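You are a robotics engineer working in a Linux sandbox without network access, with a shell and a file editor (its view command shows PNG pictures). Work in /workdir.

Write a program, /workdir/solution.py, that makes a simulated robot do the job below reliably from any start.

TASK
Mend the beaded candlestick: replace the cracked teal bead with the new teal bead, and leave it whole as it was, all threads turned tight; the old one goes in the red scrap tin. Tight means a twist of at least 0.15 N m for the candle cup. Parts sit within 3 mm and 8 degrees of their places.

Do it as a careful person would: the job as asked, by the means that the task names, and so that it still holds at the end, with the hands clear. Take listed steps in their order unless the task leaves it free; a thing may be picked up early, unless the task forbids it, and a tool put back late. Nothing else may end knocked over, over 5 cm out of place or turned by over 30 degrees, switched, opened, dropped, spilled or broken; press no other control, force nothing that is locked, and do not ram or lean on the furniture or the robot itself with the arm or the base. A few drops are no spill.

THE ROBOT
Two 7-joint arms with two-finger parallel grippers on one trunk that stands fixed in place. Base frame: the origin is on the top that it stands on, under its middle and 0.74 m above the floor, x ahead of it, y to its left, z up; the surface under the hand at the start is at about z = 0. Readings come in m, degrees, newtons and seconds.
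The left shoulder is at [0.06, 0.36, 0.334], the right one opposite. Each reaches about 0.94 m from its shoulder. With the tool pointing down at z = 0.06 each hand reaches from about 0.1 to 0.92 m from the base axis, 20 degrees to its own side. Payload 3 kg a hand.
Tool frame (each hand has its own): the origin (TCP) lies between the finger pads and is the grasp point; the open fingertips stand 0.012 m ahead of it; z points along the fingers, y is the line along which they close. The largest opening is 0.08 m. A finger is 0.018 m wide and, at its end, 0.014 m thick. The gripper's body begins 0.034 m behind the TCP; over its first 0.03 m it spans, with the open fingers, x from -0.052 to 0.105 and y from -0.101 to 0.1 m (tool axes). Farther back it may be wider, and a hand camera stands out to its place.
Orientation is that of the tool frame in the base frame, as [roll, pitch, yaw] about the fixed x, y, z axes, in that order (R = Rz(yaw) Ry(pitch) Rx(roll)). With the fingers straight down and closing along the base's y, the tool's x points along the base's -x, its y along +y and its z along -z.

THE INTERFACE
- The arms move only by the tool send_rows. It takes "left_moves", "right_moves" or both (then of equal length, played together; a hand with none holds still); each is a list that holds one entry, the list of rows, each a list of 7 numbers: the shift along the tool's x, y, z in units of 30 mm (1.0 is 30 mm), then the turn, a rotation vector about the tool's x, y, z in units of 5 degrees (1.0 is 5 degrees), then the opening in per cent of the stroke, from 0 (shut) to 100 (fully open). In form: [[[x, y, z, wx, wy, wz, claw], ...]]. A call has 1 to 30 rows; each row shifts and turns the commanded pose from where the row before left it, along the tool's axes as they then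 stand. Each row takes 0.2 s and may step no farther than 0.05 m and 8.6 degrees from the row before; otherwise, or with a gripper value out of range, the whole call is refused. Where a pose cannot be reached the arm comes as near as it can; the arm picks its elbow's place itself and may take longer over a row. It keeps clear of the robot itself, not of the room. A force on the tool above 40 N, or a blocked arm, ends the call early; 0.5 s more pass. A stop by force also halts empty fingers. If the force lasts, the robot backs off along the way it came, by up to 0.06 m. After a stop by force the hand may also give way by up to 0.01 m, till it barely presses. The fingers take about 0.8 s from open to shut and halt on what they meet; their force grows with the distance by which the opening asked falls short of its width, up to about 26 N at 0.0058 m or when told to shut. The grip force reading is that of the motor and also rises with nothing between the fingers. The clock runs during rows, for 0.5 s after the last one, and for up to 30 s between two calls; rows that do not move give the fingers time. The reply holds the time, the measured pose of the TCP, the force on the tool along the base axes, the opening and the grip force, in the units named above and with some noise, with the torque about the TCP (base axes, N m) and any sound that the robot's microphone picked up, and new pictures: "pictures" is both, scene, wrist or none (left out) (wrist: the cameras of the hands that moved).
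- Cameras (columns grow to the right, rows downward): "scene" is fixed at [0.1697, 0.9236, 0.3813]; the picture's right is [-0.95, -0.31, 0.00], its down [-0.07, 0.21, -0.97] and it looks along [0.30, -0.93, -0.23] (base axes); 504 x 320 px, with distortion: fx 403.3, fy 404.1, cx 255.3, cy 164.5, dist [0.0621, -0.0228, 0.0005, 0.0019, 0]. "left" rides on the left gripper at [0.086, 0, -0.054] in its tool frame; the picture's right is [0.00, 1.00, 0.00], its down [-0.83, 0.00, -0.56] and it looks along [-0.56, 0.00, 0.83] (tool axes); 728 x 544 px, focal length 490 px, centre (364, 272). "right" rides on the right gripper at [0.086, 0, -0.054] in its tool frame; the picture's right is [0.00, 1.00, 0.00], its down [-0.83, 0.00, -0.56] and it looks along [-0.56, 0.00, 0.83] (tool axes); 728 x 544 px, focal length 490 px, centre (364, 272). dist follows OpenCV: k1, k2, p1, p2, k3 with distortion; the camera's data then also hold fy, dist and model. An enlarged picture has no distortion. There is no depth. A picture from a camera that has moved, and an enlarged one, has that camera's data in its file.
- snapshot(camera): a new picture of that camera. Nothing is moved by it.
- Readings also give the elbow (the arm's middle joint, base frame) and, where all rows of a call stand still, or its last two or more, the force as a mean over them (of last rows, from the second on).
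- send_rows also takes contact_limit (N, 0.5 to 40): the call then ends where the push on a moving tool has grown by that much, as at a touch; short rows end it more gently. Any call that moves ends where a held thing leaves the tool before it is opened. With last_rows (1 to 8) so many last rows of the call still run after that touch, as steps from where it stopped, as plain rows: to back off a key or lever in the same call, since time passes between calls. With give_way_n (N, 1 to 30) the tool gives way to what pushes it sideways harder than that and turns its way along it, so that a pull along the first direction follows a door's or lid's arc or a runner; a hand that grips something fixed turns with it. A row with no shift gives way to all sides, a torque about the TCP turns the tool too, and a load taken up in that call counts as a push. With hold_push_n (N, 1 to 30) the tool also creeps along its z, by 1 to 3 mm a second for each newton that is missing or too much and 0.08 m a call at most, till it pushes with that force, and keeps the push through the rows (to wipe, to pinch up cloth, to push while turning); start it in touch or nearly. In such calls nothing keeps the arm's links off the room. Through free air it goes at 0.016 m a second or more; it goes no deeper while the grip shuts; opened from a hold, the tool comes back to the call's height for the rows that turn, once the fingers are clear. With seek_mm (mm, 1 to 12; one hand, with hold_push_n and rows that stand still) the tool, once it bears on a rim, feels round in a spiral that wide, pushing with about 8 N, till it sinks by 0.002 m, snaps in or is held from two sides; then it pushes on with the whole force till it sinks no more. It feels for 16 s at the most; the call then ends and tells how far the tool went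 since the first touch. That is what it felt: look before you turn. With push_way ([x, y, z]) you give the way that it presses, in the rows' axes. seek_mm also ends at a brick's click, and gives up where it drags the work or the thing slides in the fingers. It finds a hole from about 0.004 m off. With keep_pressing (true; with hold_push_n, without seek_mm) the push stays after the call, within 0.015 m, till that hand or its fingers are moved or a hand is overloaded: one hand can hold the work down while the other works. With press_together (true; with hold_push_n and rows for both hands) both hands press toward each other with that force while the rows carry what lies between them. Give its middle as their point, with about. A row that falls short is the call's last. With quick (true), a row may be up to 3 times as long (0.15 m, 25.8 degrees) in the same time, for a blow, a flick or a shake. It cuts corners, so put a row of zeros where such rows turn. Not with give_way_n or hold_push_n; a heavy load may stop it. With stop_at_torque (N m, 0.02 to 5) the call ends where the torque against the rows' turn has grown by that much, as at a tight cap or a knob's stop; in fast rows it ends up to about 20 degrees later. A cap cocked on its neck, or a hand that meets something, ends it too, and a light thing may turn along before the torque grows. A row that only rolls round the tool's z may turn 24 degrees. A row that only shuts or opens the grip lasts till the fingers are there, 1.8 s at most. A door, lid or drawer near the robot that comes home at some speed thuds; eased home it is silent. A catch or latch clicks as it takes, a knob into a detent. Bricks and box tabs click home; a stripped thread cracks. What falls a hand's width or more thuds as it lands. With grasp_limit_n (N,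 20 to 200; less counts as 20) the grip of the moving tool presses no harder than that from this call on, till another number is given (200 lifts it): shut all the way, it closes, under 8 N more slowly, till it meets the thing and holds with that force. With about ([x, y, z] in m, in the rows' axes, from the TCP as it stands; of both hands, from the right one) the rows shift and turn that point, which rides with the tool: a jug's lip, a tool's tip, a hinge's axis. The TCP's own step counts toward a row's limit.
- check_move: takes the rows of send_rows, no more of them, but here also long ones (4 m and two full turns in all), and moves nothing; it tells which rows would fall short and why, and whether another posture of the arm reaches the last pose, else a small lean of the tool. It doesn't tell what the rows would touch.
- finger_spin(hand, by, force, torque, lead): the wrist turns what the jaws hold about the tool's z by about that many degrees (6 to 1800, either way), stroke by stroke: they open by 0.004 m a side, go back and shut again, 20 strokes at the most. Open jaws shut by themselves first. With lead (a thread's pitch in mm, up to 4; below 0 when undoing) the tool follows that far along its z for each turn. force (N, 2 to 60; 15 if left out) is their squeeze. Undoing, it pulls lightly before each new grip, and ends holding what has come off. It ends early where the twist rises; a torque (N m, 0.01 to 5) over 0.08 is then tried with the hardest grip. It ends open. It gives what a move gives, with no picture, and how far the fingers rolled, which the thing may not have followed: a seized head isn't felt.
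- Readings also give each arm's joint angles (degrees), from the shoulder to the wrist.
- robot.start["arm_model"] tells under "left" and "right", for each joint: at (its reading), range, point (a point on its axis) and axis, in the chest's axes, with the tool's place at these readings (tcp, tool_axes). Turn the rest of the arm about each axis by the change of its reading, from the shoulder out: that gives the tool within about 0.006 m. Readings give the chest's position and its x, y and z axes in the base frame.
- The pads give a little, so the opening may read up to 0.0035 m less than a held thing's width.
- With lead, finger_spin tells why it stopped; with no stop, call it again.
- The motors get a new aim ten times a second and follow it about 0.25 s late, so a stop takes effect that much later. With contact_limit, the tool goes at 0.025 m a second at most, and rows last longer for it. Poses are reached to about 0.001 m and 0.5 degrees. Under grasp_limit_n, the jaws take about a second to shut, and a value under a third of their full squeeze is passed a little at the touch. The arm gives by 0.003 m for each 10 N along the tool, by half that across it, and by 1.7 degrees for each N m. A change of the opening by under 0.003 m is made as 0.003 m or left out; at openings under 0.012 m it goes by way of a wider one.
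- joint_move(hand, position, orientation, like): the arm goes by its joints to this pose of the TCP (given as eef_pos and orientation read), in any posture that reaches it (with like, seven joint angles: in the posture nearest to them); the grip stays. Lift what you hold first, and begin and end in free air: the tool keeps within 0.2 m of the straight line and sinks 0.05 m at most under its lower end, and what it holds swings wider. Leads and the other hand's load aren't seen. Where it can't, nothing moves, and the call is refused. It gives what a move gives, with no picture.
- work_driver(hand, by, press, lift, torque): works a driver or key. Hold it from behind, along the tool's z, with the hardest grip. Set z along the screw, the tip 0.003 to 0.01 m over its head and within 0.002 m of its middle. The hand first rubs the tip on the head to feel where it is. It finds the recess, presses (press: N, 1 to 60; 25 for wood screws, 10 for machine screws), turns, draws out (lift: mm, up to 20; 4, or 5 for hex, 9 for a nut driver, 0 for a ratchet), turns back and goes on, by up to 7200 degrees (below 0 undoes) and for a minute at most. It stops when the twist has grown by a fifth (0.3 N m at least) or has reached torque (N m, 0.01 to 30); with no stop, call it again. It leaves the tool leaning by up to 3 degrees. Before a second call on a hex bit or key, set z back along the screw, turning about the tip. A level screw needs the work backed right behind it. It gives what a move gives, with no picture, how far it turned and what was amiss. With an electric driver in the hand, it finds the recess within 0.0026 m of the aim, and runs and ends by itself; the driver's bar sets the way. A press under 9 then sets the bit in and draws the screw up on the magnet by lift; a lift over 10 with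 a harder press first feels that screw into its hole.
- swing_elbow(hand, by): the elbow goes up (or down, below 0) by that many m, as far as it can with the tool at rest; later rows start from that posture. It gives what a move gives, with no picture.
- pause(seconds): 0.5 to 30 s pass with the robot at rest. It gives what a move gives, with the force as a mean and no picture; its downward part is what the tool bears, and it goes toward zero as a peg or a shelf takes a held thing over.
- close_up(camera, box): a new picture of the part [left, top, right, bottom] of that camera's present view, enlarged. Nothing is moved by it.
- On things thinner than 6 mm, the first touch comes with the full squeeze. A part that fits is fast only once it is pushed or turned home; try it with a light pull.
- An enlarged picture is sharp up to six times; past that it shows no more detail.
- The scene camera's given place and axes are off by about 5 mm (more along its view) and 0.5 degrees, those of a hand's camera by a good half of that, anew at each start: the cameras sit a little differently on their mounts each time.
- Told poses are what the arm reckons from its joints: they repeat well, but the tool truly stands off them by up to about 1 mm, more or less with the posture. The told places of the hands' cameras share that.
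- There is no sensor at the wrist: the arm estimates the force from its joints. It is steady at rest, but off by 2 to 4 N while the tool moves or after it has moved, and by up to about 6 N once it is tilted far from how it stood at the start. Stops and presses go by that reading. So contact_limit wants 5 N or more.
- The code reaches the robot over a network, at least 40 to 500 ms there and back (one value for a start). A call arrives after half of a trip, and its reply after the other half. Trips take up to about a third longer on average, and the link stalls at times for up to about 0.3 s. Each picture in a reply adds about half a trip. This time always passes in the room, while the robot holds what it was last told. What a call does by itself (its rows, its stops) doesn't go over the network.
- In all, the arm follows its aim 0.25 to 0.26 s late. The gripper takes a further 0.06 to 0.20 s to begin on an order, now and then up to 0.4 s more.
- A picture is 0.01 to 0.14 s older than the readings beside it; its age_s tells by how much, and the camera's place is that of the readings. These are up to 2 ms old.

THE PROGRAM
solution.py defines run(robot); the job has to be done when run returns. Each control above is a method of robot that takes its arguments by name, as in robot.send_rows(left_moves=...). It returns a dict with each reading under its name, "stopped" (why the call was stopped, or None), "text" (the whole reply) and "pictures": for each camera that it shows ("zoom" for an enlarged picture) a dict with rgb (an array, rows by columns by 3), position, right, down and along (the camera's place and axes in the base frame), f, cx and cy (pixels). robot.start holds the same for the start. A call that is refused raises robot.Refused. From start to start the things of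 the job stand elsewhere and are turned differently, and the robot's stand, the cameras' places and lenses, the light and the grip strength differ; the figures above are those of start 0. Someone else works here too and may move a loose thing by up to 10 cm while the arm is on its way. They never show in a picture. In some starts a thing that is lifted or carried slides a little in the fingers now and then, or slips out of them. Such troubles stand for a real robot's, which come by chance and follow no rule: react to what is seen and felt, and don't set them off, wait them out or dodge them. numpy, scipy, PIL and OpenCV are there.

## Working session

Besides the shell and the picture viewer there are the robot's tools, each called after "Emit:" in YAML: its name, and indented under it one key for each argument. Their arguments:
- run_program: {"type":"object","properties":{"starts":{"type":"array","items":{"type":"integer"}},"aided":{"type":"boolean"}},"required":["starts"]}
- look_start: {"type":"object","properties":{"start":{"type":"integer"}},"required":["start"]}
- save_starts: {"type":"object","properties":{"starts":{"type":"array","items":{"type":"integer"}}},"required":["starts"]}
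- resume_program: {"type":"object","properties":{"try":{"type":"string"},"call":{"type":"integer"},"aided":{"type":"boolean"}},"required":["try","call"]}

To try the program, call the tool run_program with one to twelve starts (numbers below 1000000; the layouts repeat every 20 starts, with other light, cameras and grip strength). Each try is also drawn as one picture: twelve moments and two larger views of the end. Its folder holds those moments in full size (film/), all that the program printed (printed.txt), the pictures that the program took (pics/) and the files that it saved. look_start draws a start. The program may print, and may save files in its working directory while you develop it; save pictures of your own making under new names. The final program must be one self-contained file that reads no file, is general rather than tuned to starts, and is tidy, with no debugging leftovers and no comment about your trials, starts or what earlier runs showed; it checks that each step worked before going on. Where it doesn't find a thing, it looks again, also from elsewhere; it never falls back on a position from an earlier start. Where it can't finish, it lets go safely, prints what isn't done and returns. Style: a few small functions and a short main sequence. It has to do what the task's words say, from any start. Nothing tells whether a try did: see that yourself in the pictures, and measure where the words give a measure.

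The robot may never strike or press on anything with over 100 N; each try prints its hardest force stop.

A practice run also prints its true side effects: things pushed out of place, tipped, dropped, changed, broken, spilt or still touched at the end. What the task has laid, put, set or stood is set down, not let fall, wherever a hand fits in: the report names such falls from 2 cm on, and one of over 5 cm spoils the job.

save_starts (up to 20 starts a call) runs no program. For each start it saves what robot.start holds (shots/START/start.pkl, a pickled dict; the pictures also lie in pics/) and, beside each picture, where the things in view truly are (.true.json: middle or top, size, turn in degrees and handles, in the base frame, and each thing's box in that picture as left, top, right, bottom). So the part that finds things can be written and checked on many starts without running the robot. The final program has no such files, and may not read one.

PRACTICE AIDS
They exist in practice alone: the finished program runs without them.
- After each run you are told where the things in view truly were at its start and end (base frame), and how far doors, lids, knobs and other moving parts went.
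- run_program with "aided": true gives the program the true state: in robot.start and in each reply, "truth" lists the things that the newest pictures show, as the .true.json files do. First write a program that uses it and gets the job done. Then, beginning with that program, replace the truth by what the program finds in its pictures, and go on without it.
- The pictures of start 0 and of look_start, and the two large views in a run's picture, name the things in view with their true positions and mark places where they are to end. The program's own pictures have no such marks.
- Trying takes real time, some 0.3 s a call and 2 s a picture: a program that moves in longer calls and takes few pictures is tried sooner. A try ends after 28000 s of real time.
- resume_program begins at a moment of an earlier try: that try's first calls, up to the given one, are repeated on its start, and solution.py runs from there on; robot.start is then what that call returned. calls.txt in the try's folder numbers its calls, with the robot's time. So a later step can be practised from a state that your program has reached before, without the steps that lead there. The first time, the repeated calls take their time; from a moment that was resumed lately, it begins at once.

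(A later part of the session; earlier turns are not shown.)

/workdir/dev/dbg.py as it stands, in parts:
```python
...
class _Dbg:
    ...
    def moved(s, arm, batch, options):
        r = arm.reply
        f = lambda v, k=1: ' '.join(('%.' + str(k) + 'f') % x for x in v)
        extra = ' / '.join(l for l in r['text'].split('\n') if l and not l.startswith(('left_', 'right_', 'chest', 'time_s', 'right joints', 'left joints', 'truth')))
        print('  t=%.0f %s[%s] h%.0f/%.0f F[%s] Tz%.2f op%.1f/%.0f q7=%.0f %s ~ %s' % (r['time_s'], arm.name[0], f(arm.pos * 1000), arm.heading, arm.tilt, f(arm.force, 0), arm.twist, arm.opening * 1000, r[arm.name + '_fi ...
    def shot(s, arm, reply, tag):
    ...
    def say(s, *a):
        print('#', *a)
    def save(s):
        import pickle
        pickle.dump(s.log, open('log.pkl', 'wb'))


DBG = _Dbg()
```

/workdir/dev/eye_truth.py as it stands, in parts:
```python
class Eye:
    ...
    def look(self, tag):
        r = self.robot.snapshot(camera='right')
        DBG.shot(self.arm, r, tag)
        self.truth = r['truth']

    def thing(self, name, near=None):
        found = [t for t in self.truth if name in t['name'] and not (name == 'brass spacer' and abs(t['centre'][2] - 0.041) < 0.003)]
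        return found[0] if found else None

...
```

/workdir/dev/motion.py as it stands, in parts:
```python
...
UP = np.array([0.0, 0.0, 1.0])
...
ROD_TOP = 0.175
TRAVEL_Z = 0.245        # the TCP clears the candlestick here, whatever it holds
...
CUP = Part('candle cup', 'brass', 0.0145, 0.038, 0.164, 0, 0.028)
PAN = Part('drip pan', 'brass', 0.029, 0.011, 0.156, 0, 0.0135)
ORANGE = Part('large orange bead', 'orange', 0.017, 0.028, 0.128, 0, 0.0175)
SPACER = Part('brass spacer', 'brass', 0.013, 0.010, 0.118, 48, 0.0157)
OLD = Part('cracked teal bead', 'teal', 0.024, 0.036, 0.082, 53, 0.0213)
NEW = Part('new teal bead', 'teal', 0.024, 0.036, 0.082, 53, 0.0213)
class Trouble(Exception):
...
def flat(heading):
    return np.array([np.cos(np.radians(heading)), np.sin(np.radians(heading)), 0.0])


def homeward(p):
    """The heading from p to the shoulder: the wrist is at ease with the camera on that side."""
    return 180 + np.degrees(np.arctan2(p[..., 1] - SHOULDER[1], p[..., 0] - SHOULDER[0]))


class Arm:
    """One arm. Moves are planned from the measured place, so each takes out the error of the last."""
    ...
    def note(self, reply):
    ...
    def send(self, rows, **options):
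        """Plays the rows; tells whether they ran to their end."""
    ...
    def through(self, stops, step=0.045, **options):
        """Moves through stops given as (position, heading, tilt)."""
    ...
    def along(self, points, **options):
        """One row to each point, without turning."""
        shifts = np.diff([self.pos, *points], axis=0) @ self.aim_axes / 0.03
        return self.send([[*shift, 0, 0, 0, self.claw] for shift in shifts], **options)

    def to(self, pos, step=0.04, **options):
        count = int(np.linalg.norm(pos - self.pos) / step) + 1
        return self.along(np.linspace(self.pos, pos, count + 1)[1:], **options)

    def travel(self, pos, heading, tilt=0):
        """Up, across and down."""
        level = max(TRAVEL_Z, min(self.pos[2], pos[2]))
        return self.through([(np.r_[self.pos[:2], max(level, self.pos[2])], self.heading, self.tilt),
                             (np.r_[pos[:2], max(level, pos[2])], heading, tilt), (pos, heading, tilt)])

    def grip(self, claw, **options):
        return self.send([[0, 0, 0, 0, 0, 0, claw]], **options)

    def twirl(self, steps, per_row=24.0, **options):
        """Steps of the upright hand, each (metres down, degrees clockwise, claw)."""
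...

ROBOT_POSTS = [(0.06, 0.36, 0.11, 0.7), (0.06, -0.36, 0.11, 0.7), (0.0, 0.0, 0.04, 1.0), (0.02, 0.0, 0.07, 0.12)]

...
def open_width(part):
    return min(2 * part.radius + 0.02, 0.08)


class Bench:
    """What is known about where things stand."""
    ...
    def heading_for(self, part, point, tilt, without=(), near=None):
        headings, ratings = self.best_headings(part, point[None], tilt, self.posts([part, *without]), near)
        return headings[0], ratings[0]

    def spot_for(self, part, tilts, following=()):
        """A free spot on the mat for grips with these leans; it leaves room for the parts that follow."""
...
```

Emit:
resume_program:
  try: "012_start0"
  call: 146
  aided: true

```text
start 0: the program ran to its end; ended at 294 s after 229 calls; force stops 0; side effects: none; picture: runs/015_start0/film.png
truly, at the start (base frame, m): candlestick foot middle [0.336, 0.146, 0.093], turned -118.0 degrees; brass spacer middle [0.336, 0.146, 0.041], turned -118.0 degrees; large white bead middle [0.336, 0.146, 0.064], turned -118.0 degrees; new teal bead middle [0.32, 0.331, 0.03], turned -97.0 degrees; brass spacer middle [0.336, 0.146, 0.123], turned -118.0 degrees; large orange bead middle [0.336, 0.146, 0.142], turned -118.0 degrees; drip pan middle [0.336, 0.146, 0.161], turned -118.0 degrees; candle cup middle [0.336, 0.146, 0.183], turned -118.0 degrees; cracked teal bead middle [0.336, 0.146, 0.1], turned -118.0 degrees; candlestick leaflet middle [0.618, 0.148, 0.133], turned -91.0 degrees; red scrap tin middle [0.336, -0.054, 0.026], turned -97.0 degrees; repair board middle [0.321, 0.16, 0.012], turned -97.0 degrees
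truly, at the end (base frame, m): candlestick foot middle [0.336, 0.146, 0.093], turned -117.0 degrees; brass spacer middle [0.336, 0.146, 0.041], turned -117.0 degrees; large white bead middle [0.336, 0.146, 0.064], turned -117.0 degrees; new teal bead middle [0.336, 0.146, 0.1], turned -44.0 degrees; brass spacer middle [0.336, 0.146, 0.123], turned -147.0 degrees; large orange bead middle [0.257, 0.273, 0.026], turned -31.0 degrees; drip pan middle [0.384, 0.061, 0.018], turned -36.0 degrees; candle cup middle [0.228, 0.156, 0.031], turned 100.0 degrees; cracked teal bead middle [0.338, -0.053, 0.037], turned -42.0 degrees; repair board middle [0.321, 0.16, 0.012], turned -97.0 degrees; red scrap tin middle [0.336, -0.054, 0.026], turned -97.0 degrees; candlestick leaflet middle [0.618, 0.148, 0.133], turned -91.0 degrees
  t=270 r[340.1 140.4 299.8] h260/0 F[0 0 1] Tz-0.02 op40.9/0 q7=-26  ~ canfoo 336,146,93 t0 y-117 | lowspa 336,146,41 t0 y-117 | larbeaW 336,146,64 t0 y-117 | newbea 336,146,100 t0 y-44 | braspa 336,146,123 t0 y-147 | larbea 257,273,26 t0 y-31 | dripan 384,61,18 t0 y-36 | cancup 228,156,31 t0 y100 | crabea 338,-53,37 t34 y-42 | scrtin 336,-54,16 tNone y-97 | repboa 321,160,12 t0 y-97 | redtin 336,-54,26 t0 y-97
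right jump 4.399999999999977 [0.34   0.1401 0.3001] [58.2, 6.0, 2.5, 115.9, 0.0, 58.0, -19.1] [0.117, -0.26, 0.6399]
0.16 0.2 d=0.19 XXXXXXX
0.2 0.2 d=0.21 XXX..XX
0.2 0.27 d=0.17 XXXX.XX
0.24 0.26 d=0.21 X.X....
0.25 0.34 d=0.19 XXXX..r
0.28 0.32 d=0.22 .......
0.3 0.35 d=0.24 .......
0.3 0.42 d=0.25 rrrrrrr
left jump 11.800000000000011 [0.2998 0.6605 0.52  ] [26.5, -55.8, -43.9, 117.7, -36.4, 105.4, -12.9] [-0.1179, 0.513, 0.5607]
0.16 0.2 d=0.19 .r...r.
0.2 0.2 d=0.21 .......
0.2 0.27 d=0.17 Xrr..rr
0.24 0.26 d=0.21 r......
0.25 0.34 d=0.19 X.r...r
0.28 0.32 d=0.22 .......
0.3 0.35 d=0.24 .......
0.3 0.42 d=0.25 rrrrrrr
left jump 7.199999999999989 [0.0502 0.7604 0.5202] [-95.6, -27.6, 3.2, 118.7, 1.3, 88.9, -32.8] [0.072, 0.2871, 0.652]
0.16 0.2 d=0.19 XX..XXX
0.2 0.2 d=0.21 .X.....
0.2 0.27 d=0.17 XXXXXXX
0.24 0.26 d=0.21 XXX..XX
0.25 0.34 d=0.19 XXXXXXX
0.28 0.32 d=0.22 X.X...X
0.3 0.35 d=0.24 X.X...X
0.3 0.42 d=0.25 XXXXXXX
left jump 4.300000000000011 [-0.1001  0.7198  0.5197] [-107.5, -28.9, -4.7, 119.7, -2.3, 89.0, -51.7] [0.078, 0.2809, 0.6501]
0.16 0.2 d=0.19 XXXXXXX
0.2 0.2 d=0.21 .......
0.2 0.27 d=0.17 XXXXXXX
0.24 0.26 d=0.21 rX...XX
0.25 0.34 d=0.19 XXXXXXX
0.28 0.32 d=0.22 X.X...X
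0.3 0.35 d=0.24 X.X...X
0.3 0.42 d=0.25 XXXXrXr
```

```bash
cd /workdir/dev; python3 - <<'EOF'
s = open('motion.py').read()
old = s[s.index('    def travel(self'):s.index('    def grip(self')]
new = '''    def repose(self, joints):
        """Takes the posture nearest to these joint angles, the hand ending as it stands."""
        pose = dict(position=self.pos.tolist(), orientation=self.reply[self.name + '_orientation'])
        self.note(self.robot.joint_move(hand=self.name, like=joints, **pose))
        self.aim_axes = self.axes
        DBG.moved(self, None, None)

    def travel(self, pos, heading, tilt=0):
        """Up, across and down; on the way a twisted shoulder is set straight."""
        if abs(self.reply[self.name + '_joint angles'][2]) > 60:
            self.to(np.r_[self.pos[:2], max(TRAVEL_Z, self.pos[2])])
            self.through([(np.array([0.33, 0.05, 0.33]), homeward(pos), 0)])
            self.repose([55, 0, 0, 115, 0, 60, 0])
        level = max(TRAVEL_Z, min(self.pos[2], pos[2]))
        return self.through([(np.r_[self.pos[:2], max(level, self.pos[2])], self.heading, self.tilt),
                             (np.r_[pos[:2], max(level, pos[2])], heading, tilt), (pos, heading, tilt)])

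'''
s = s.replace(old, new)
s = s.replace("ROBOT_POSTS = [(0.06, 0.36, 0.11, 0.7),", "ROBOT_POSTS = [(0.06, 0.36, 0.12, 0.7),")
open('motion.py','w').write(s)
s = open('dbg.py').read()
s = s.replace("q7=%.0f %s", "q[%s] %s").replace("r[arm.name + '_joint angles'][6]", "f(r[arm.name + '_joint angles'], 0)")
s = s.replace("'right joints', 'left joints', 'truth'", "'right joints', 'left joints', 'truth', 'chest'")
open('dbg.py','w').write(s)
EOF
cat > job1.py <<'EOF'


def grip_point(part, base, heading, tilt):
    return base + UP * part.rise - flat(heading) * 0.004 * np.sin(np.radians(tilt))


class Job:
    def __init__(self, robot):
        self.arm = Arm(robot, 'right')
        self.eye = Eye(robot, self.arm)
        self.bench = Bench()
        left = Arm(robot, 'left')
        left.to(np.array([0.30, 0.66, 0.52]))
        left.repose([20, -30, -70, 120, -30, 85, -40])

    def survey(self):
        self.arm.travel(np.array([0.32, 0.09, 0.53]), 180, 34)
        self.eye.survey(self.bench)

    def hover(self, point, heading):
        home = homeward(point)
        self.arm.travel(point, np.clip(heading, home - 70, home + 170))

    def look_at_stick(self, heading, tag):
        for _ in range(3):
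            self.hover(np.r_[self.bench.stick[:2], TRAVEL_Z], heading)
            self.eye.look(tag)
            at = self.eye.at('foot')
            if at is None:
                self.survey()
                continue
            moved = np.linalg.norm(at - self.bench.stick)
            self.bench.stick = at
            if moved < 0.02:
                return
            DBG.say('MOVED stick', moved)

    def lower(self, point, slow=(), limit=6):
        """Down to the point, gently through the slow spans of height; tells whether it got there untouched."""
        heights = [self.arm.pos[2]]
        while heights[-1] > point[2]:
            gentle = any(low < heights[-1] < high + 0.005 for low, high in slow)
            heights.append(max(heights[-1] - (0.0012 if gentle else 0.005), point[2]))
        return self.arm.along([np.r_[point[:2], z] for z in heights[1:]], contact_limit=limit)

    def calibrate(self):
        home = homeward(self.bench.stick)
        for swing in (150, 40):
            self.look_at_stick(home + swing, 'calib')
        self.arm.travel(np.r_[self.bench.stick[:2], 0.25], home, 34)
        self.eye.look('calib34')

    def unscrew(self):
        arm = self.arm
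        self.look_at_stick(homeward(self.bench.stick) - 70, 'unscrew')
        arm.claw = 50
        point = grip_point(CUP, np.r_[self.bench.stick[:2], CUP.seat], 0, 0)
        arm.to(np.r_[point[:2], 0.222])
        self.lower(point)
        for stroke in range(10):
            push = 0.003 if stroke == 0 else 0.0
            arm.twirl([(0, 0, 0)] + [(push, 0, 0)] * (stroke == 0) + [(0, -240, 0)] + [(-push, 0, 0)] * (stroke == 0) + [(0, 0, 50), (0, 240, 50)])
        arm.to(np.r_[point[:2], TRAVEL_Z])

    def check(self, part):
        if abs(self.arm.opening - 2 * part.radius + 0.0015) > 0.004:
            self.eye.look('lost')
            raise Trouble('LOST ' + part.name)

    def take_off(self, part):
        arm, bench = self.arm, self.bench
        base = np.r_[bench.stick[:2], part.seat + (0.007 if part == CUP else 0)]
        heading, rating = bench.heading_for(part, base, part.tilt, ['stick'], arm.heading)
        DBG.say('take off', part.name, heading, rating)
        self.look_at_stick(heading, 'before ' + part.name)
        base[:2] = bench.stick[:2]
        point = grip_point(part, base, heading, part.tilt)
        arm.claw = open_width(part) / 0.0008
        arm.through([(np.r_[point[:2], TRAVEL_Z], heading, part.tilt), (np.r_[point[:2], 0.225], heading, part.tilt)])
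        if not self.lower(point):
            DBG.say('TOUCHED')
        arm.grip(0)
        self.check(part)
        self.eye.look('gripped ' + part.name)
        arm.to(np.r_[arm.pos[:2], ROD_TOP + 0.012 + part.rise], step=0.008)
        bench.stack.remove(part)
        arm.to(np.r_[point[:2], TRAVEL_Z])
        self.eye.look('lifted ' + part.name)
        self.check(part)

    def set_down(self, part, spot, heading, tilt, rise=None):
        arm = self.arm
        point = grip_point(part, spot, heading, tilt)
        self.hover(point + UP * 0.09, heading)
        self.eye.look('spot ' + part.name)
        self.check(part)
        arm.through([(point + UP * 0.09, heading, tilt), (point + UP * 0.025, heading, tilt)])
        free = self.lower(point - UP * 0.005, [(0, point[2] + 0.002)])
        DBG.say('set down', part.name, free, (arm.pos - point) * 1000)
        self.check(part)
        arm.grip((2 * part.radius + 0.012) / 0.0008)
        arm.to(point + UP * 0.07)
        self.bench.loose[part] = spot

    def park(self, part):
        bench = self.bench
        spot, _ = bench.spot_for(part, [part.tilt], [p for p in bench.stack if p.tilt > part.tilt and p != OLD])
        heading, rating = bench.heading_for(part, spot, part.tilt, near=self.arm.heading)
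        DBG.say('park', part.name, spot, heading, rating)
        self.set_down(part, spot, heading, part.tilt)

    def scrap(self):
        arm, bench = self.arm, self.bench
        for _ in range(2):
            home = homeward(bench.tin)
            heading = home - 60 + (bench.tin_yaw + 90 - home + 60) % 180
            arm.travel(bench.tin + UP * 0.15, heading, 0)
            self.eye.look('tin')
            at = self.eye.at('tin')
            moved = np.linalg.norm(at - bench.tin)
            bench.tin, bench.tin_yaw = at, self.eye.thing('tin')['yaw']
            if moved < 0.02:
                break
            DBG.say('MOVED tin', moved)
        self.check(OLD)
        point = bench.tin + UP * 0.031
        arm.through([(point + UP * 0.06, heading, 20)])
        free = self.lower(point - UP * 0.006, [(0, point[2] + 0.003)])
        DBG.say('scrap', free, (arm.pos - point) * 1000)
        arm.grip(70)
        arm.through([(point + UP * 0.06, heading, 20), (bench.tin + UP * 0.15, heading, 0)])
        self.eye.look('scrapped')

    def pick(self, part, tilts):
        arm, bench = self.arm, self.bench
        for _ in range(3):
            options = [(*bench.heading_for(part, bench.loose[part], tilt, near=arm.heading), tilt) for tilt in tilts]
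            heading, rating, tilt = next((o for o in options if o[1] > 0.008), max(options, key=lambda o: o[1]))
            DBG.say('pick', part.name, heading, rating, tilt)
            arm.claw = open_width(part) / 0.0008
            self.hover(bench.loose[part] + UP * (part.height + 0.075), heading)
            self.eye.look('pick ' + part.name)
            at = self.eye.at(part.name)
            if at is None:
                DBG.say('MOVED out of view')
                self.survey()
                continue
            moved = np.linalg.norm(at - bench.loose[part])
            bench.loose[part] = at
            if moved < 0.01:
                break
            DBG.say('MOVED', part.name, moved)
        point = grip_point(part, at, heading, tilt)
        arm.through([(point + UP * 0.09, heading, tilt), (point + UP * (part.height + 0.005), heading, tilt)])
        if not self.lower(point):
            DBG.say('TOUCHED')
        arm.grip(0)
        self.check(part)
        arm.to(point + UP * 0.05, step=0.02)
        self.eye.look('picked ' + part.name)
        self.check(part)
        del bench.loose[part]
        return tilt

    def fetch(self, part):
        tilt = self.pick(part, (part.tilt, 0, 25, -15))
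        if tilt != part.tilt:
            spot, _ = self.bench.spot_for(part, (tilt, part.tilt))
            heading, rating = self.bench.heading_for(part, spot, tilt, near=self.arm.heading)
            self.set_down(part, spot, heading, tilt)
            self.pick(part, (part.tilt,))

    def thread(self, part):
        arm, bench = self.arm, self.bench
        heading, rating = bench.heading_for(part, np.r_[bench.stick[:2], part.seat], part.tilt, ['stick'], arm.heading)
        if part == CUP:
            heading = homeward(bench.stick) + 170
        DBG.say('thread', part.name, heading, rating)
        self.look_at_stick(heading, 'thread ' + part.name)
        self.check(part)
        point = grip_point(part, np.r_[bench.stick[:2], part.seat + (0.007 if part == CUP else 0)], heading, part.tilt)
        tip = ROD_TOP + part.rise
        arm.through([(np.r_[point[:2], tip + 0.04], heading, part.tilt), (np.r_[point[:2], tip + 0.012], heading, part.tilt)], step=0.02)
        self.eye.look('over rod ' + part.name)
        self.lower(point - UP * 0.005, [(tip - 0.005, tip), (0, point[2] + 0.002)])
        if arm.pos[2] > point[2] + 0.002:
            DBG.say('seek', (arm.pos - point) * 1000)
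            arm.send([[0, 0, 0, 0, 0, 0, 0]] * 2, hold_push_n=5, seek_mm=5, push_way=(arm.aim_axes.T @ -UP).tolist())
            if arm.pos[2] > point[2] + 0.003:
                self.lower(np.r_[arm.pos[:2], point[2] - 0.005], [(0, point[2] + 0.002)])
        DBG.say('threaded', part.name, (arm.pos - point) * 1000)
        if arm.pos[2] > point[2] + 0.004:
            raise Trouble('STUCK')
        bench.stack.append(part)
        if part != CUP:
            arm.grip((2 * part.radius + 0.012) / 0.0008)
            arm.to(np.r_[point[:2], 0.225], step=0.02)

    def screw(self):
        arm, bench = self.arm, self.bench
        home = homeward(bench.stick)
        point = np.r_[bench.stick[:2], 0.193]
        turned = 0
        for stroke in range(13):
            start = arm.heading
            free = arm.twirl([(0.0035 if stroke else 0.001, 0, 0), (0, 240, 0)], stop_at_torque=0.15)
            turned += start - arm.heading
            arm.twirl([(-0.002, 0, 0), (0, 0, 50)])
            if not free:
                break
            arm.to(point)
            arm.twirl([(0, -240, 50), (0, 0, 0)])
        DBG.say('seated after', turned)
        arm.through([(point, home + 60, 0)])
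        for stroke in range(5):
            arm.twirl([(0, 0, 0), (0.002, 0, 0), (0.002, 0, 0), (0, 0, 0), (0, 0, 0)])
            before = arm.twist
            arm.twirl([(0, 30, 0), (0, 0, 0), (0, 0, 0)], per_row=5)
            loaded = arm.twist
            arm.twirl([(0, 0, 50), (0, 0, 50), (0, 0, 50)])
            DBG.say('tighten', before, loaded, arm.twist)
            arm.through([(point, home + 60, 0)])
        arm.to(np.r_[point[:2], TRAVEL_Z], step=0.02)
        self.eye.look('done')


def run(robot):
    job = Job(robot)
    try:
        job.survey()
        job.calibrate()
        job.unscrew()
        for part in (CUP, PAN, ORANGE, SPACER):
            job.take_off(part)
            job.park(part)
        job.take_off(OLD)
        job.scrap()
        job.survey()
        for part in (NEW, SPACER, ORANGE, PAN, CUP):
            job.fetch(part)
            job.thread(part)
        job.screw()
    except Trouble as e:
        DBG.say('TROUBLE', e)
    finally:
        job.arm.travel(np.array([0.32, 0.09, 0.53]), 180, 34)
        job.eye.look('end')
        DBG.save()
        print('\n' * 60)
EOF
cat motion.py dbg.py eye_truth.py job1.py > ../solution.py
```

```text
(no output)
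```

Emit:
run_program:
  starts: [1,2,6,12]
  aided: true

```text
start 1: the program ran to its end; ended at 399 s after 206 calls; force stops 0; side effects: none; picture: runs/016_start1/film.png
truly, at the start (base frame, m): candlestick foot middle [0.323, -0.018, 0.093], turned -113.0 degrees; brass spacer middle [0.323, -0.018, 0.041], turned -113.0 degrees; large white bead middle [0.323, -0.018, 0.064], turned -113.0 degrees; new teal bead middle [0.317, 0.182, 0.03], turned -92.0 degrees; brass spacer middle [0.323, -0.018, 0.123], turned -113.0 degrees; large orange bead middle [0.323, -0.018, 0.142], turned -113.0 degrees; drip pan middle [0.323, -0.018, 0.161], turned -113.0 degrees; candle cup middle [0.323, -0.018, 0.183], turned -113.0 degrees; cracked teal bead middle [0.323, -0.018, 0.1], turned -113.0 degrees; scrap tin top [0.364, -0.2, 0.016], turned -92.0 degrees; candlestick leaflet middle [0.593, 0.015, 0.133], turned -87.0 degrees; red scrap tin middle [0.364, -0.2, 0.026], turned -92.0 degrees
truly, at the end (base frame, m): candlestick foot middle [0.323, -0.018, 0.093], turned -113.0 degrees; brass spacer middle [0.323, -0.018, 0.041], turned -113.0 degrees; large white bead middle [0.323, -0.018, 0.064], turned -113.0 degrees; new teal bead middle [0.322, -0.018, 0.1], turned -137.0 degrees; brass spacer middle [0.322, -0.018, 0.123], turned -128.0 degrees; large orange bead middle [0.322, -0.018, 0.142], turned -128.0 degrees; drip pan middle [0.322, -0.018, 0.162], turned -24.0 degrees; candle cup middle [0.323, -0.018, 0.188], turned 58.0 degrees; cracked teal bead middle [0.364, -0.197, 0.037], turned -178.0 degrees; scrap tin top [0.364, -0.199, 0.016], turned -92.0 degrees
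hten 0.25 0.27 0.26
  t=363 r[323.0 -18.5 189.7] h293/0 F[-1 0 -1] Tz0.28 op39.7/0 q[30 -6 22 149 4 37 -64]  ~ 
  t=365 r[323.3 -18.2 189.6] h293/0 F[-0 -4 10] Tz0.35 op28.6/33 q[30 -6 22 149 4 37 -63]  ~ 
  t=367 r[323.3 -18.1 189.5] h262/0 F[-2 -3 10] Tz0.25 op28.6/34 q[29 -6 24 149 5 37 -34]  ~ dripan 323,-18,161 t0 y-24 | cancup 323,-18,188 t0 y148
  t=369 r[323.3 -18.2 189.5] h262/0 F[-0 0 -0] Tz0.23 op39.7/0 q[29 -6 24 150 5 37 -34]  ~ dripan 323,-18,162 t0 y-24
# tighten 0.35 0.25 0.23
  t=371 r[322.1 -18.4 189.1] h293/-0 F[0 0 -1] Tz0.16 op39.7/0 q[31 -6 22 150 4 37 -64]  ~ 
  t=373 r[323.2 -17.8 189.0] h293/-0 F[1 -4 9] Tz0.31 op28.6/32 q[31 -6 22 149 4 37 -63]  ~ newbea 322,-18,100 t0 y-138 | larbea 322,-18,142 t0 y-128 | dripan 323,-18,161 t0 y-24 | scrtin 364,-199,16 tNone y-92 | redtin 364,-199,26 t0 y-92
  t=375 r[323.1 -17.7 188.8] h263/-0 F[2 -1 10] Tz0.37 op28.6/33 q[29 -6 24 150 5 36 -34]  ~ braspa 322,-18,123 t0 y-128 | cancup 323,-18,188 t0 y118
  t=377 r[323.2 -17.8 188.8] h263/0 F[-0 0 0] Tz0.36 op39.7/0 q[29 -6 24 149 5 36 -34]  ~ braspa 323,-18,123 t0 y-128 | dripan 323,-18,162 t0 y-24
# tighten 0.31 0.37 0.36
  t=378 r[321.8 -18.3 189.6] h293/0 F[-1 -0 -2] Tz0.15 op39.7/0 q[31 -6 22 150 4 37 -63]  ~ 
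  t=380 r[322.7 -17.7 189.4] h293/-0 F[2 -0 8] Tz0.09 op28.6/33 q[31 -6 22 149 4 37 -63]  ~ braspa 322,-18,123 t0 y-128
  t=383 r[322.9 -17.6 189.2] h262/0 F[2 -1 7] Tz0.50 op28.6/34 q[29 -6 24 149 5 36 -34]  ~ dripan 322,-18,161 t0 y-24 | cancup 323,-18,188 t0 y88
  t=384 r[323.0 -17.6 189.2] h263/0 F[0 0 -2] Tz0.50 op39.7/0 q[29 -6 24 149 5 37 -34]  ~ dripan 323,-18,162 t0 y-24
# tighten 0.09 0.5 0.5
  t=386 r[322.0 -18.1 189.5] h293/-0 F[-0 -1 -2] Tz0.10 op39.7/0 q[31 -6 22 150 4 37 -63]  ~ 
  t=388 r[322.8 -17.7 189.5] h293/-0 F[0 -0 7] Tz0.09 op28.6/33 q[31 -6 22 149 4 37 -63]  ~ dripan 322,-18,161 t0 y-24
  t=390 r[323.0 -17.7 189.4] h263/-0 F[-1 0 8] Tz0.33 op28.6/33 q[29 -6 24 150 5 36 -34]  ~ cancup 323,-18,188 t0 y58
  t=392 r[323.0 -17.7 189.4] h263/-0 F[-1 0 -1] Tz0.37 op39.7/0 q[29 -6 24 150 5 36 -34]  ~ dripan 322,-18,162 t0 y-24
# tighten 0.09 0.33 0.37
  t=394 r[322.0 -19.0 188.5] h293/-0 F[0 -0 -0] Tz0.25 op39.7/0 q[31 -6 22 150 4 36 -64]  ~ 
  t=395 r[322.4 -18.1 244.9] h293/-0 F[0 1 -2] Tz0.24 op39.7/0 q[32 -14 21 147 7 46 -66]  ~ 
  shot 47 done ~ 
  t=399 r[320.4 90.2 529.9] h180/34 F[-1 -0 -0] Tz0.05 op39.7/0 q[25 8 27 81 24 112 57]  ~ 
  shot 48 end ~

start 2: the program ran to its end; ended at 149 s after 64 calls; force stops 0; side effects: none; picture: runs/016_start2/film.png
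truly, at the start (base frame, m): candlestick foot middle [0.272, 0.123, 0.093], turned -88.0 degrees; brass spacer middle [0.272, 0.123, 0.041], turned -88.0 degrees; large white bead middle [0.272, 0.123, 0.064], turned -88.0 degrees; new teal bead middle [0.329, 0.249, 0.03], turned -97.0 degrees; brass spacer middle [0.272, 0.123, 0.123], turned -88.0 degrees; large orange bead middle [0.272, 0.123, 0.142], turned -88.0 degrees; drip pan middle [0.272, 0.123, 0.161], turned -88.0 degrees; candle cup middle [0.272, 0.123, 0.183], turned -88.0 degrees; cracked teal bead middle [0.272, 0.123, 0.1], turned -88.0 degrees; scrap tin top [0.344, -0.136, 0.016], turned -97.0 degrees; candlestick leaflet middle [0.619, 0.052, 0.133], turned -88.0 degrees
truly, at the end (base frame, m): candlestick foot middle [0.273, 0.123, 0.093], turned -87.0 degrees; brass spacer middle [0.273, 0.123, 0.041], turned -87.0 degrees; large white bead middle [0.273, 0.123, 0.064], turned -87.0 degrees; new teal bead middle [0.329, 0.249, 0.03], turned -97.0 degrees; brass spacer middle [0.273, 0.123, 0.123], turned -87.0 degrees; large orange bead middle [0.273, 0.123, 0.142], turned -87.0 degrees; drip pan middle [0.424, 0.233, 0.018], turned 161.0 degrees; candle cup middle [0.39, 0.086, 0.031], turned -102.0 degrees; cracked teal bead middle [0.273, 0.123, 0.1], turned -87.0 degrees; scrap tin top [0.344, -0.135, 0.016], turned -97.0 degrees
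44 31 9 124 -11 25 -67] STOP12 touch (line) ~ cancup 390,86,31 t0 y-102
# set down candle cup False [ 0.2860561   0.09420098 -0.7       ]
  t=111 r[389.8 85.5 39.3] h308/-0 F[1 -1 1] Tz0.22 op41.3/0 q[44 31 9 124 -11 25 -67]  ~ 
  t=112 r[389.5 85.5 109.7] h308/-0 F[1 -0 0] Tz0.02 op41.3/0 q[41 22 12 126 -8 32 -69]  ~ 
# take off drip pan 306.2028186438097 0.02771875
  t=114 r[272.6 123.2 245.7] h306/0 F[-0 -2 1] Tz-0.07 op41.3/0 q[45 3 22 129 -2 48 -59]  ~ 
  shot 9 before drip pan ~ 
  t=116 r[273.4 123.1 225.1] h306/0 F[0 -0 0] Tz0.13 op78.3/0 q[45 5 22 130 -3 46 -58]  ~ 
  t=120 r[273.1 122.9 169.4] h306/0 F[1 0 1] Tz0.08 op78.3/0 q[45 11 21 132 -7 38 -55]  ~ 
  t=121 r[273.1 122.9 169.5] h306/0 F[1 0 1] Tz0.08 op57.0/38 q[45 11 21 132 -7 38 -55]  ~ 
  shot 10 gripped drip pan ~ 
  t=123 r[273.0 122.2 200.3] h306/0 F[1 -0 -0] Tz-0.21 op57.0/37 q[44 8 22 131 -4 42 -57]  ~ dripan 273,123,192 t0 y-87
  t=124 r[273.1 123.1 245.2] h306/0 F[2 -1 -2] Tz-0.10 op57.0/38 q[44 3 22 129 -2 48 -59]  ~ dripan 273,124,237 t0 y-87
  shot 11 lifted drip pan ~ 
# park drip pan [0.42268254 0.23245968 0.012     ] 193.5265286875263 0.026084521097395886
  t=130 r[422.9 232.4 115.7] h194/-0 F[1 -1 -2] Tz-0.15 op57.0/38 q[55 40 4 92 -4 48 47]  ~ dripan 424,233,108 t0 y161
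  shot 12 spot drip pan ~ 
  t=132 r[422.5 232.9 50.4] h194/-0 F[-1 -1 0] Tz0.07 op57.0/38 q[55 48 4 91 -4 42 47]  ~ dripan 423,233,42 t0 y161
  t=135 r[422.8 232.4 25.8] h194/-0 F[0 -1 1] Tz0.11 op57.0/37 q[55 50 4 90 -4 40 47] STOP12 touch (line) ~ dripan 424,233,18 t0 y161
# set down drip pan False [ 0.11746231 -0.05968162  0.3       ]
  t=136 r[422.8 232.4 25.7] h194/-0 F[1 -0 1] Tz0.12 op70.2/0 q[55 50 4 90 -4 40 47]  ~ 
  t=137 r[422.6 231.6 95.0] h194/-0 F[1 -1 -0] Tz0.10 op70.2/0 q[55 42 4 92 -4 46 47]  ~ 
# take off large orange bead 201.20281864380968 0.0275
  t=140 r[273.3 123.4 244.9] h201/0 F[0 -1 -2] Tz-0.05 op70.2/0 q[56 3 10 129 -1 48 45]  ~ 
  shot 13 before large orange bead ~ 
  t=142 r[272.7 123.5 225.6] h201/0 F[-1 0 -1] Tz0.05 op54.0/0 q[56 5 10 130 -1 46 46]  ~ 
  t=144 r[272.5 122.9 201.0] h201/0 F[1 0 -1] Tz-0.10 op54.0/0 q[56 7 11 131 -2 42 46] STOP7 touch (line) ~ 
# TOUCHED
  t=146 r[272.8 122.9 201.0] h201/0 F[1 -1 -0] Tz-0.11 op0.0/28 q[56 7 11 131 -2 42 46]  ~ 
  shot 14 lost ~ 
# TROUBLE LOST large orange bead
  t=148 r[320.5 89.6 530.6] h180/34 F[1 -2 -1] Tz-0.02 op0.0/28 q[44 8 5 81 27 113 55]  ~ 
  shot 15 end ~

start 6: the program ran to its end; ended at 200 s after 83 calls; force stops 0; side effects: candle foot is still touched; picture: runs/016_start6/film.png
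truly, at the start (base frame, m): candlestick foot middle [0.267, 0.227, 0.093], turned -108.0 degrees; brass spacer middle [0.267, 0.227, 0.041], turned -108.0 degrees; large white bead middle [0.267, 0.227, 0.064], turned -108.0 degrees; new teal bead middle [0.289, 0.352, 0.03], turned -94.0 degrees; brass spacer middle [0.267, 0.227, 0.123], turned -108.0 degrees; large orange bead middle [0.267, 0.227, 0.142], turned -108.0 degrees; drip pan middle [0.267, 0.227, 0.161], turned -108.0 degrees; candle cup middle [0.267, 0.227, 0.183], turned -108.0 degrees; cracked teal bead middle [0.267, 0.227, 0.1], turned -108.0 degrees; scrap tin top [0.325, -0.031, 0.016], turned -94.0 degrees; candlestick leaflet middle [0.568, 0.18, 0.133], turned -88.0 degrees; red scrap tin middle [0.325, -0.031, 0.026], turned -94.0 degrees; repair board middle [0.298, 0.181, 0.012], turned -94.0 degrees
truly, at the end (base frame, m): candlestick foot middle [0.323, 0.09, 0.449], turned -117.0 degrees; brass spacer middle [0.327, 0.09, 0.397], turned -117.0 degrees; large white bead middle [0.325, 0.09, 0.419], turned -117.0 degrees; new teal bead middle [0.289, 0.352, 0.03], turned -94.0 degrees; brass spacer middle [0.321, 0.091, 0.478], turned -127.0 degrees; large orange bead middle [0.396, 0.296, 0.026], turned 140.0 degrees; drip pan middle [0.366, 0.086, 0.018], turned 162.0 degrees; candle cup middle [0.375, 0.205, 0.031], turned -114.0 degrees; cracked teal bead middle [0.323, 0.09, 0.455], turned -117.0 degrees; scrap tin top [0.325, -0.031, 0.016], turned -94.0 degrees
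 27 15 111 -10 43 -38]  ~ 
  t=158 r[267.9 227.2 145.0] h296/0 F[-0 -1 2] Tz-0.02 op32.4/40 q[57 27 15 111 -10 43 -38]  ~ larbea 268,228,142 t0 y-108
  shot 14 gripped large orange bead ~ 
  t=161 r[267.9 227.1 204.2] h296/0 F[1 0 -0] Tz-0.04 op32.4/40 q[55 22 16 110 -8 50 -40]  ~ larbea 268,227,201 t0 y-108
  t=162 r[266.4 226.8 245.5] h296/0 F[1 0 0] Tz0.21 op32.4/40 q[55 18 17 108 -7 54 -40]  ~ larbea 266,227,243 t0 y-108
  shot 15 lifted large orange bead ~ 
# park large orange bead [0.39524422 0.29444859 0.012     ] 182.87600235089673 0.020456560520850188
  t=168 r[396.7 295.3 120.4] h183/-0 F[0 0 0] Tz0.21 op32.4/40 q[65 48 -3 79 2 53 58]  ~ larbea 397,296,117 t1 y140
  shot 16 spot large orange bead ~ larbea 396,295,117 t1 y140
  t=171 r[394.7 294.1 54.0] h183/-0 F[0 1 1] Tz0.27 op32.4/40 q[65 54 -2 78 2 48 58]  ~ larbea 395,294,51 t1 y140
  t=174 r[395.6 295.3 29.1] h183/-0 F[1 1 2] Tz0.23 op32.4/41 q[64 57 -2 76 2 47 58] STOP12 touch (line) ~ larbea 396,296,26 t1 y140
# set down large orange bead False [ 0.35577816  0.85141462 -0.4       ]
  t=175 r[395.6 295.3 29.1] h183/-0 F[1 1 1] Tz0.24 op45.6/0 q[64 57 -2 76 2 47 58]  ~ larbea 396,296,26 t0 y140
  t=177 r[394.1 293.4 98.7] h183/-0 F[0 0 0] Tz0.03 op45.6/0 q[65 49 -2 79 2 51 59]  ~ 
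# take off brass spacer 190.57528353332847 0.02721875
  t=179 r[267.4 227.3 245.2] h190/-0 F[1 -0 1] Tz0.12 op45.6/0 q[69 18 2 108 -1 54 60]  ~ 
  shot 17 before brass spacer ~ 
  t=182 r[269.9 227.9 225.1] h191/48 F[1 1 2] Tz-0.09 op45.6/0 q[54 40 7 80 30 95 43]  ~ 
  t=187 r[270.5 227.9 134.0] h191/48 F[0 1 2] Tz0.30 op45.6/0 q[54 47 7 81 29 87 39]  ~ 
  t=189 r[270.5 227.9 134.2] h191/48 F[0 2 2] Tz0.30 op24.6/40 q[54 47 7 81 29 87 39]  ~ 
  shot 18 gripped brass spacer ~ 
  t=192 r[270.6 227.5 173.3] h191/48 F[1 3 -1] Tz0.03 op7.4/41 q[54 43 8 81 29 90 41] STOP7 the held thing left the tool (meas) ~ braspa 267,228,123 t0 y-117
  t=194 r[269.9 227.5 245.9] h191/48 F[0 1 -9] Tz0.01 op7.4/40 q[53 38 9 79 30 96 45]  ~ canfoo 267,227,166 t0 y-108 | braspa 266,228,196 t0 y-117 | larbeaW 267,227,137 t0 y-108 | crabea 267,227,173 t0 y-108
  shot 19 lifted brass spacer ~ 
  shot 20 lost ~ 
# TROUBLE LOST brass spacer
  t=199 r[320.3 90.2 529.5] h180/34 F[0 2 -9] Tz0.19 op7.4/40 q[44 8 5 81 27 113 55]  ~ canfoo 323,90,449 t4 y-117 | braspa 321,91,478 t4 y-127 | larbeaW 325,90,419 t4 y-117 | crabea 323,90,455 t4 y-117
  shot 21 end ~ larbeaW 325,90,420 t4 y-117

start 12: the program ran to its end; ended at 290 s after 145 calls; force stops 0; side effects: none; picture: runs/016_start12/film.png
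truly, at the start (base frame, m): candlestick foot middle [0.215, -0.008, 0.093], turned -93.0 degrees; large white bead middle [0.215, -0.008, 0.064], turned -93.0 degrees; new teal bead middle [0.236, 0.256, 0.03], turned -91.0 degrees; drip pan middle [0.215, -0.008, 0.161], turned -93.0 degrees; candle cup middle [0.215, -0.008, 0.183], turned -93.0 degrees; cracked teal bead middle [0.215, -0.008, 0.1], turned -93.0 degrees; scrap tin top [0.307, 0.148, 0.016], turned 91.0 degrees; candlestick leaflet middle [0.503, 0.015, 0.133], turned -90.0 degrees
truly, at the end (base frame, m): candlestick foot middle [0.216, -0.007, 0.093], turned -92.0 degrees; large white bead middle [0.216, -0.008, 0.064], turned -92.0 degrees; new teal bead middle [0.216, -0.008, 0.1], turned -53.0 degrees; brass spacer middle [0.278, -0.171, 0.017], turned -88.0 degrees; large orange bead middle [0.327, 0.009, 0.026], turned 17.0 degrees; drip pan middle [0.317, 0.31, 0.018], turned 177.0 degrees; candle cup middle [0.179, 0.162, 0.031], turned -114.0 degrees; cracked teal bead middle [0.309, 0.149, 0.037], turned 43.0 degrees; scrap tin top [0.307, 0.148, 0.016], turned 91.0 degrees
33 over rod new teal bead ~ 
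  t=267 r[218.7 -6.7 102.9] h201/53 F[-2 -2 2] Tz-0.07 op46.5/25 q[21 28 32 128 14 74 26] head pan, tilt: [18.0, 63.3] / STOP30 touch (line) ~ newbea 217,-7,100 t0 y-53
# threaded new teal bead [-0.28040044  0.15008172 -0.4       ]
  t=268 r[219.4 -6.4 103.2] h201/53 F[-1 -2 2] Tz-0.19 op59.5/0 q[21 28 32 128 14 74 26] head pan, tilt: [18.0, 63.3] ~ newbea 217,-8,100 t0 y-53
  t=270 r[219.2 -6.7 224.8] h201/53 F[0 -1 -0] Tz-0.35 op59.5/0 q[18 11 36 127 20 90 26] head pan, tilt: [18.0, 63.3] ~ 
# pick brass spacer 250.9243877213226 0.02357797278671288 48
  t=274 r[277.2 -171.0 96.0] h251/0 F[0 -1 0] Tz-0.12 op45.6/0 q[-4 -12 57 174 38 17 -55] head pan, tilt: [18.0, 63.3] ~ 
  shot 34 pick brass spacer ~ 
  t=277 r[281.2 -161.3 78.0] h251/48 F[1 -1 1] Tz-0.10 op45.6/0 q[-67 -32 123 144 11 66 -32] the right forearm leant on something, up to 75 N / head pan, tilt: [18.0, 63.3] / hardest press of base, trunk or arm so far: 55 N / stops so far: 1 / STOP9 the arm was blocked (forearm on something outside) (meas) ~ newbea 216,-8,100 t0 y-53
  t=279 r[279.5 -167.1 65.5] h251/48 F[1 -2 0] Tz0.03 op45.6/0 q[-69 -33 125 144 13 64 -33] the right forearm leant on something, up to 35 N / head pan, tilt: [18.0, 63.3] / hardest press of base, trunk or arm so far: 55 N / stops so far: 2 / STOP5 the arm was blocked (forearm on something outside) (meas) ~ canfoo 216,-7,93 t0 y-92
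# TOUCHED
  t=280 r[279.4 -167.0 65.5] h251/48 F[1 -2 0] Tz0.02 op0.0/18 q[-69 -33 125 144 13 64 -33] head pan, tilt: [18.0, 63.3] / hardest press of base, trunk or arm so far: 55 N / stops so far: 2 ~ 
  shot 35 lost ~ 
# TROUBLE LOST brass spacer
  t=282 r[279.4 -167.2 245.0] h251/47 F[1 -2 1] Tz-0.15 op0.0/19 q[-19 -23 69 143 -0 89 -31] head pan, tilt: [18.0, 63.3] / hardest press of base, trunk or arm so far: 55 N / stops so far: 2 ~ 
  t=284 r[329.4 49.9 330.6] h240/0 F[-0 -2 1] Tz-0.16 op0.0/19 q[-14 -24 65 129 24 64 -22] head pan, tilt: [18.0, 63.3] / hardest press of base, trunk or arm so far: 55 N / stops so far: 2 ~ 
  t=287 r[329.1 49.7 330.8] h240/-0 F[0 -2 1] Tz0.02 op0.0/18 q[54 -10 3 130 0 60 -4] head pan, tilt: [18.0, 63.3] / hardest press of base, trunk or arm so far: 55 N / stops so far: 2 ~ 
  t=290 r[320.1 90.9 529.7] h180/34 F[-0 -2 1] Tz-0.35 op0.0/19 q[47 8 1 80 27 113 55] head pan, tilt: [18.0, 63.3] / hardest press of base, trunk or arm so far: 55 N / stops so far: 2 ~ 
  shot 36 end ~
```

```bash
cd /workdir/runs; for d in 016* 017* 018* 019*; do echo == $d; grep "^#\|heard\|reach\|Error" $d/printed.txt | grep -v "^# p[ai]\|^# take\|^# thread " | cut -c1-170; done
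```

```text
== 016_start1
# set down candle cup False [ 0.60887647 -0.17845608 -0.2       ]
# set down drip pan False [ 6.47023167e-01  1.40321953e-02 -3.46944695e-15]
# set down large orange bead False [-0.10336853 -0.28889061  0.3       ]
# set down brass spacer False [ 0.23301713 -0.34450788  1.2       ]
# scrap False [ 0.7  0.  -1.7]
# threaded new teal bead [-0.36765411  0.6526112   0.9       ]
# threaded brass spacer [-0.19111094 -0.14673717 -0.1       ]
# threaded large orange bead [ 0.2  0.1 -1.6]
# threaded drip pan [ 0.  -0.2 -0.7]
# threaded candle cup [ 1.   0.3 -0.1]
# seated after 480.20000000000005
# tighten 0.25 0.27 0.26
# tighten 0.35 0.25 0.23
# tighten 0.31 0.37 0.36
# tighten 0.09 0.5 0.5
# tighten 0.09 0.33 0.37
== 016_start12
# set down candle cup False [-0.65039815  0.22564869 -1.2       ]
# set down drip pan False [0.25230203 0.70456928 0.2       ]
# set down large orange bead False [ 0.19030854 -0.87933608 -0.3       ]
# set down brass spacer False [-0.74151516 -0.00321092  1.7       ]
# scrap False [ 1.  -0.2 -2.2]
# set down new teal bead False [ 0.39466987 -0.21433113  0.8       ]
# threaded new teal bead [-0.28040044  0.15008172 -0.4       ]
# TOUCHED
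# TROUBLE LOST brass spacer
== 016_start2
# set down candle cup False [ 0.2860561   0.09420098 -0.7       ]
# set down drip pan False [ 0.11746231 -0.05968162  0.3       ]
# TOUCHED
# TROUBLE LOST large orange bead
== 016_start6
# set down candle cup False [-0.10267845  0.18583204  0.3       ]
# set down drip pan False [ 0.3680984  -0.10648193 -0.3       ]
# set down large orange bead False [ 0.35577816  0.85141462 -0.4       ]
# TROUBLE LOST brass spacer
== 017*
== 018*
== 019*grep: 017*/printed.txt: No such file or directory
grep: 018*/printed.txt: No such file or directory
grep: 019*/printed.txt: No such file or directory
```

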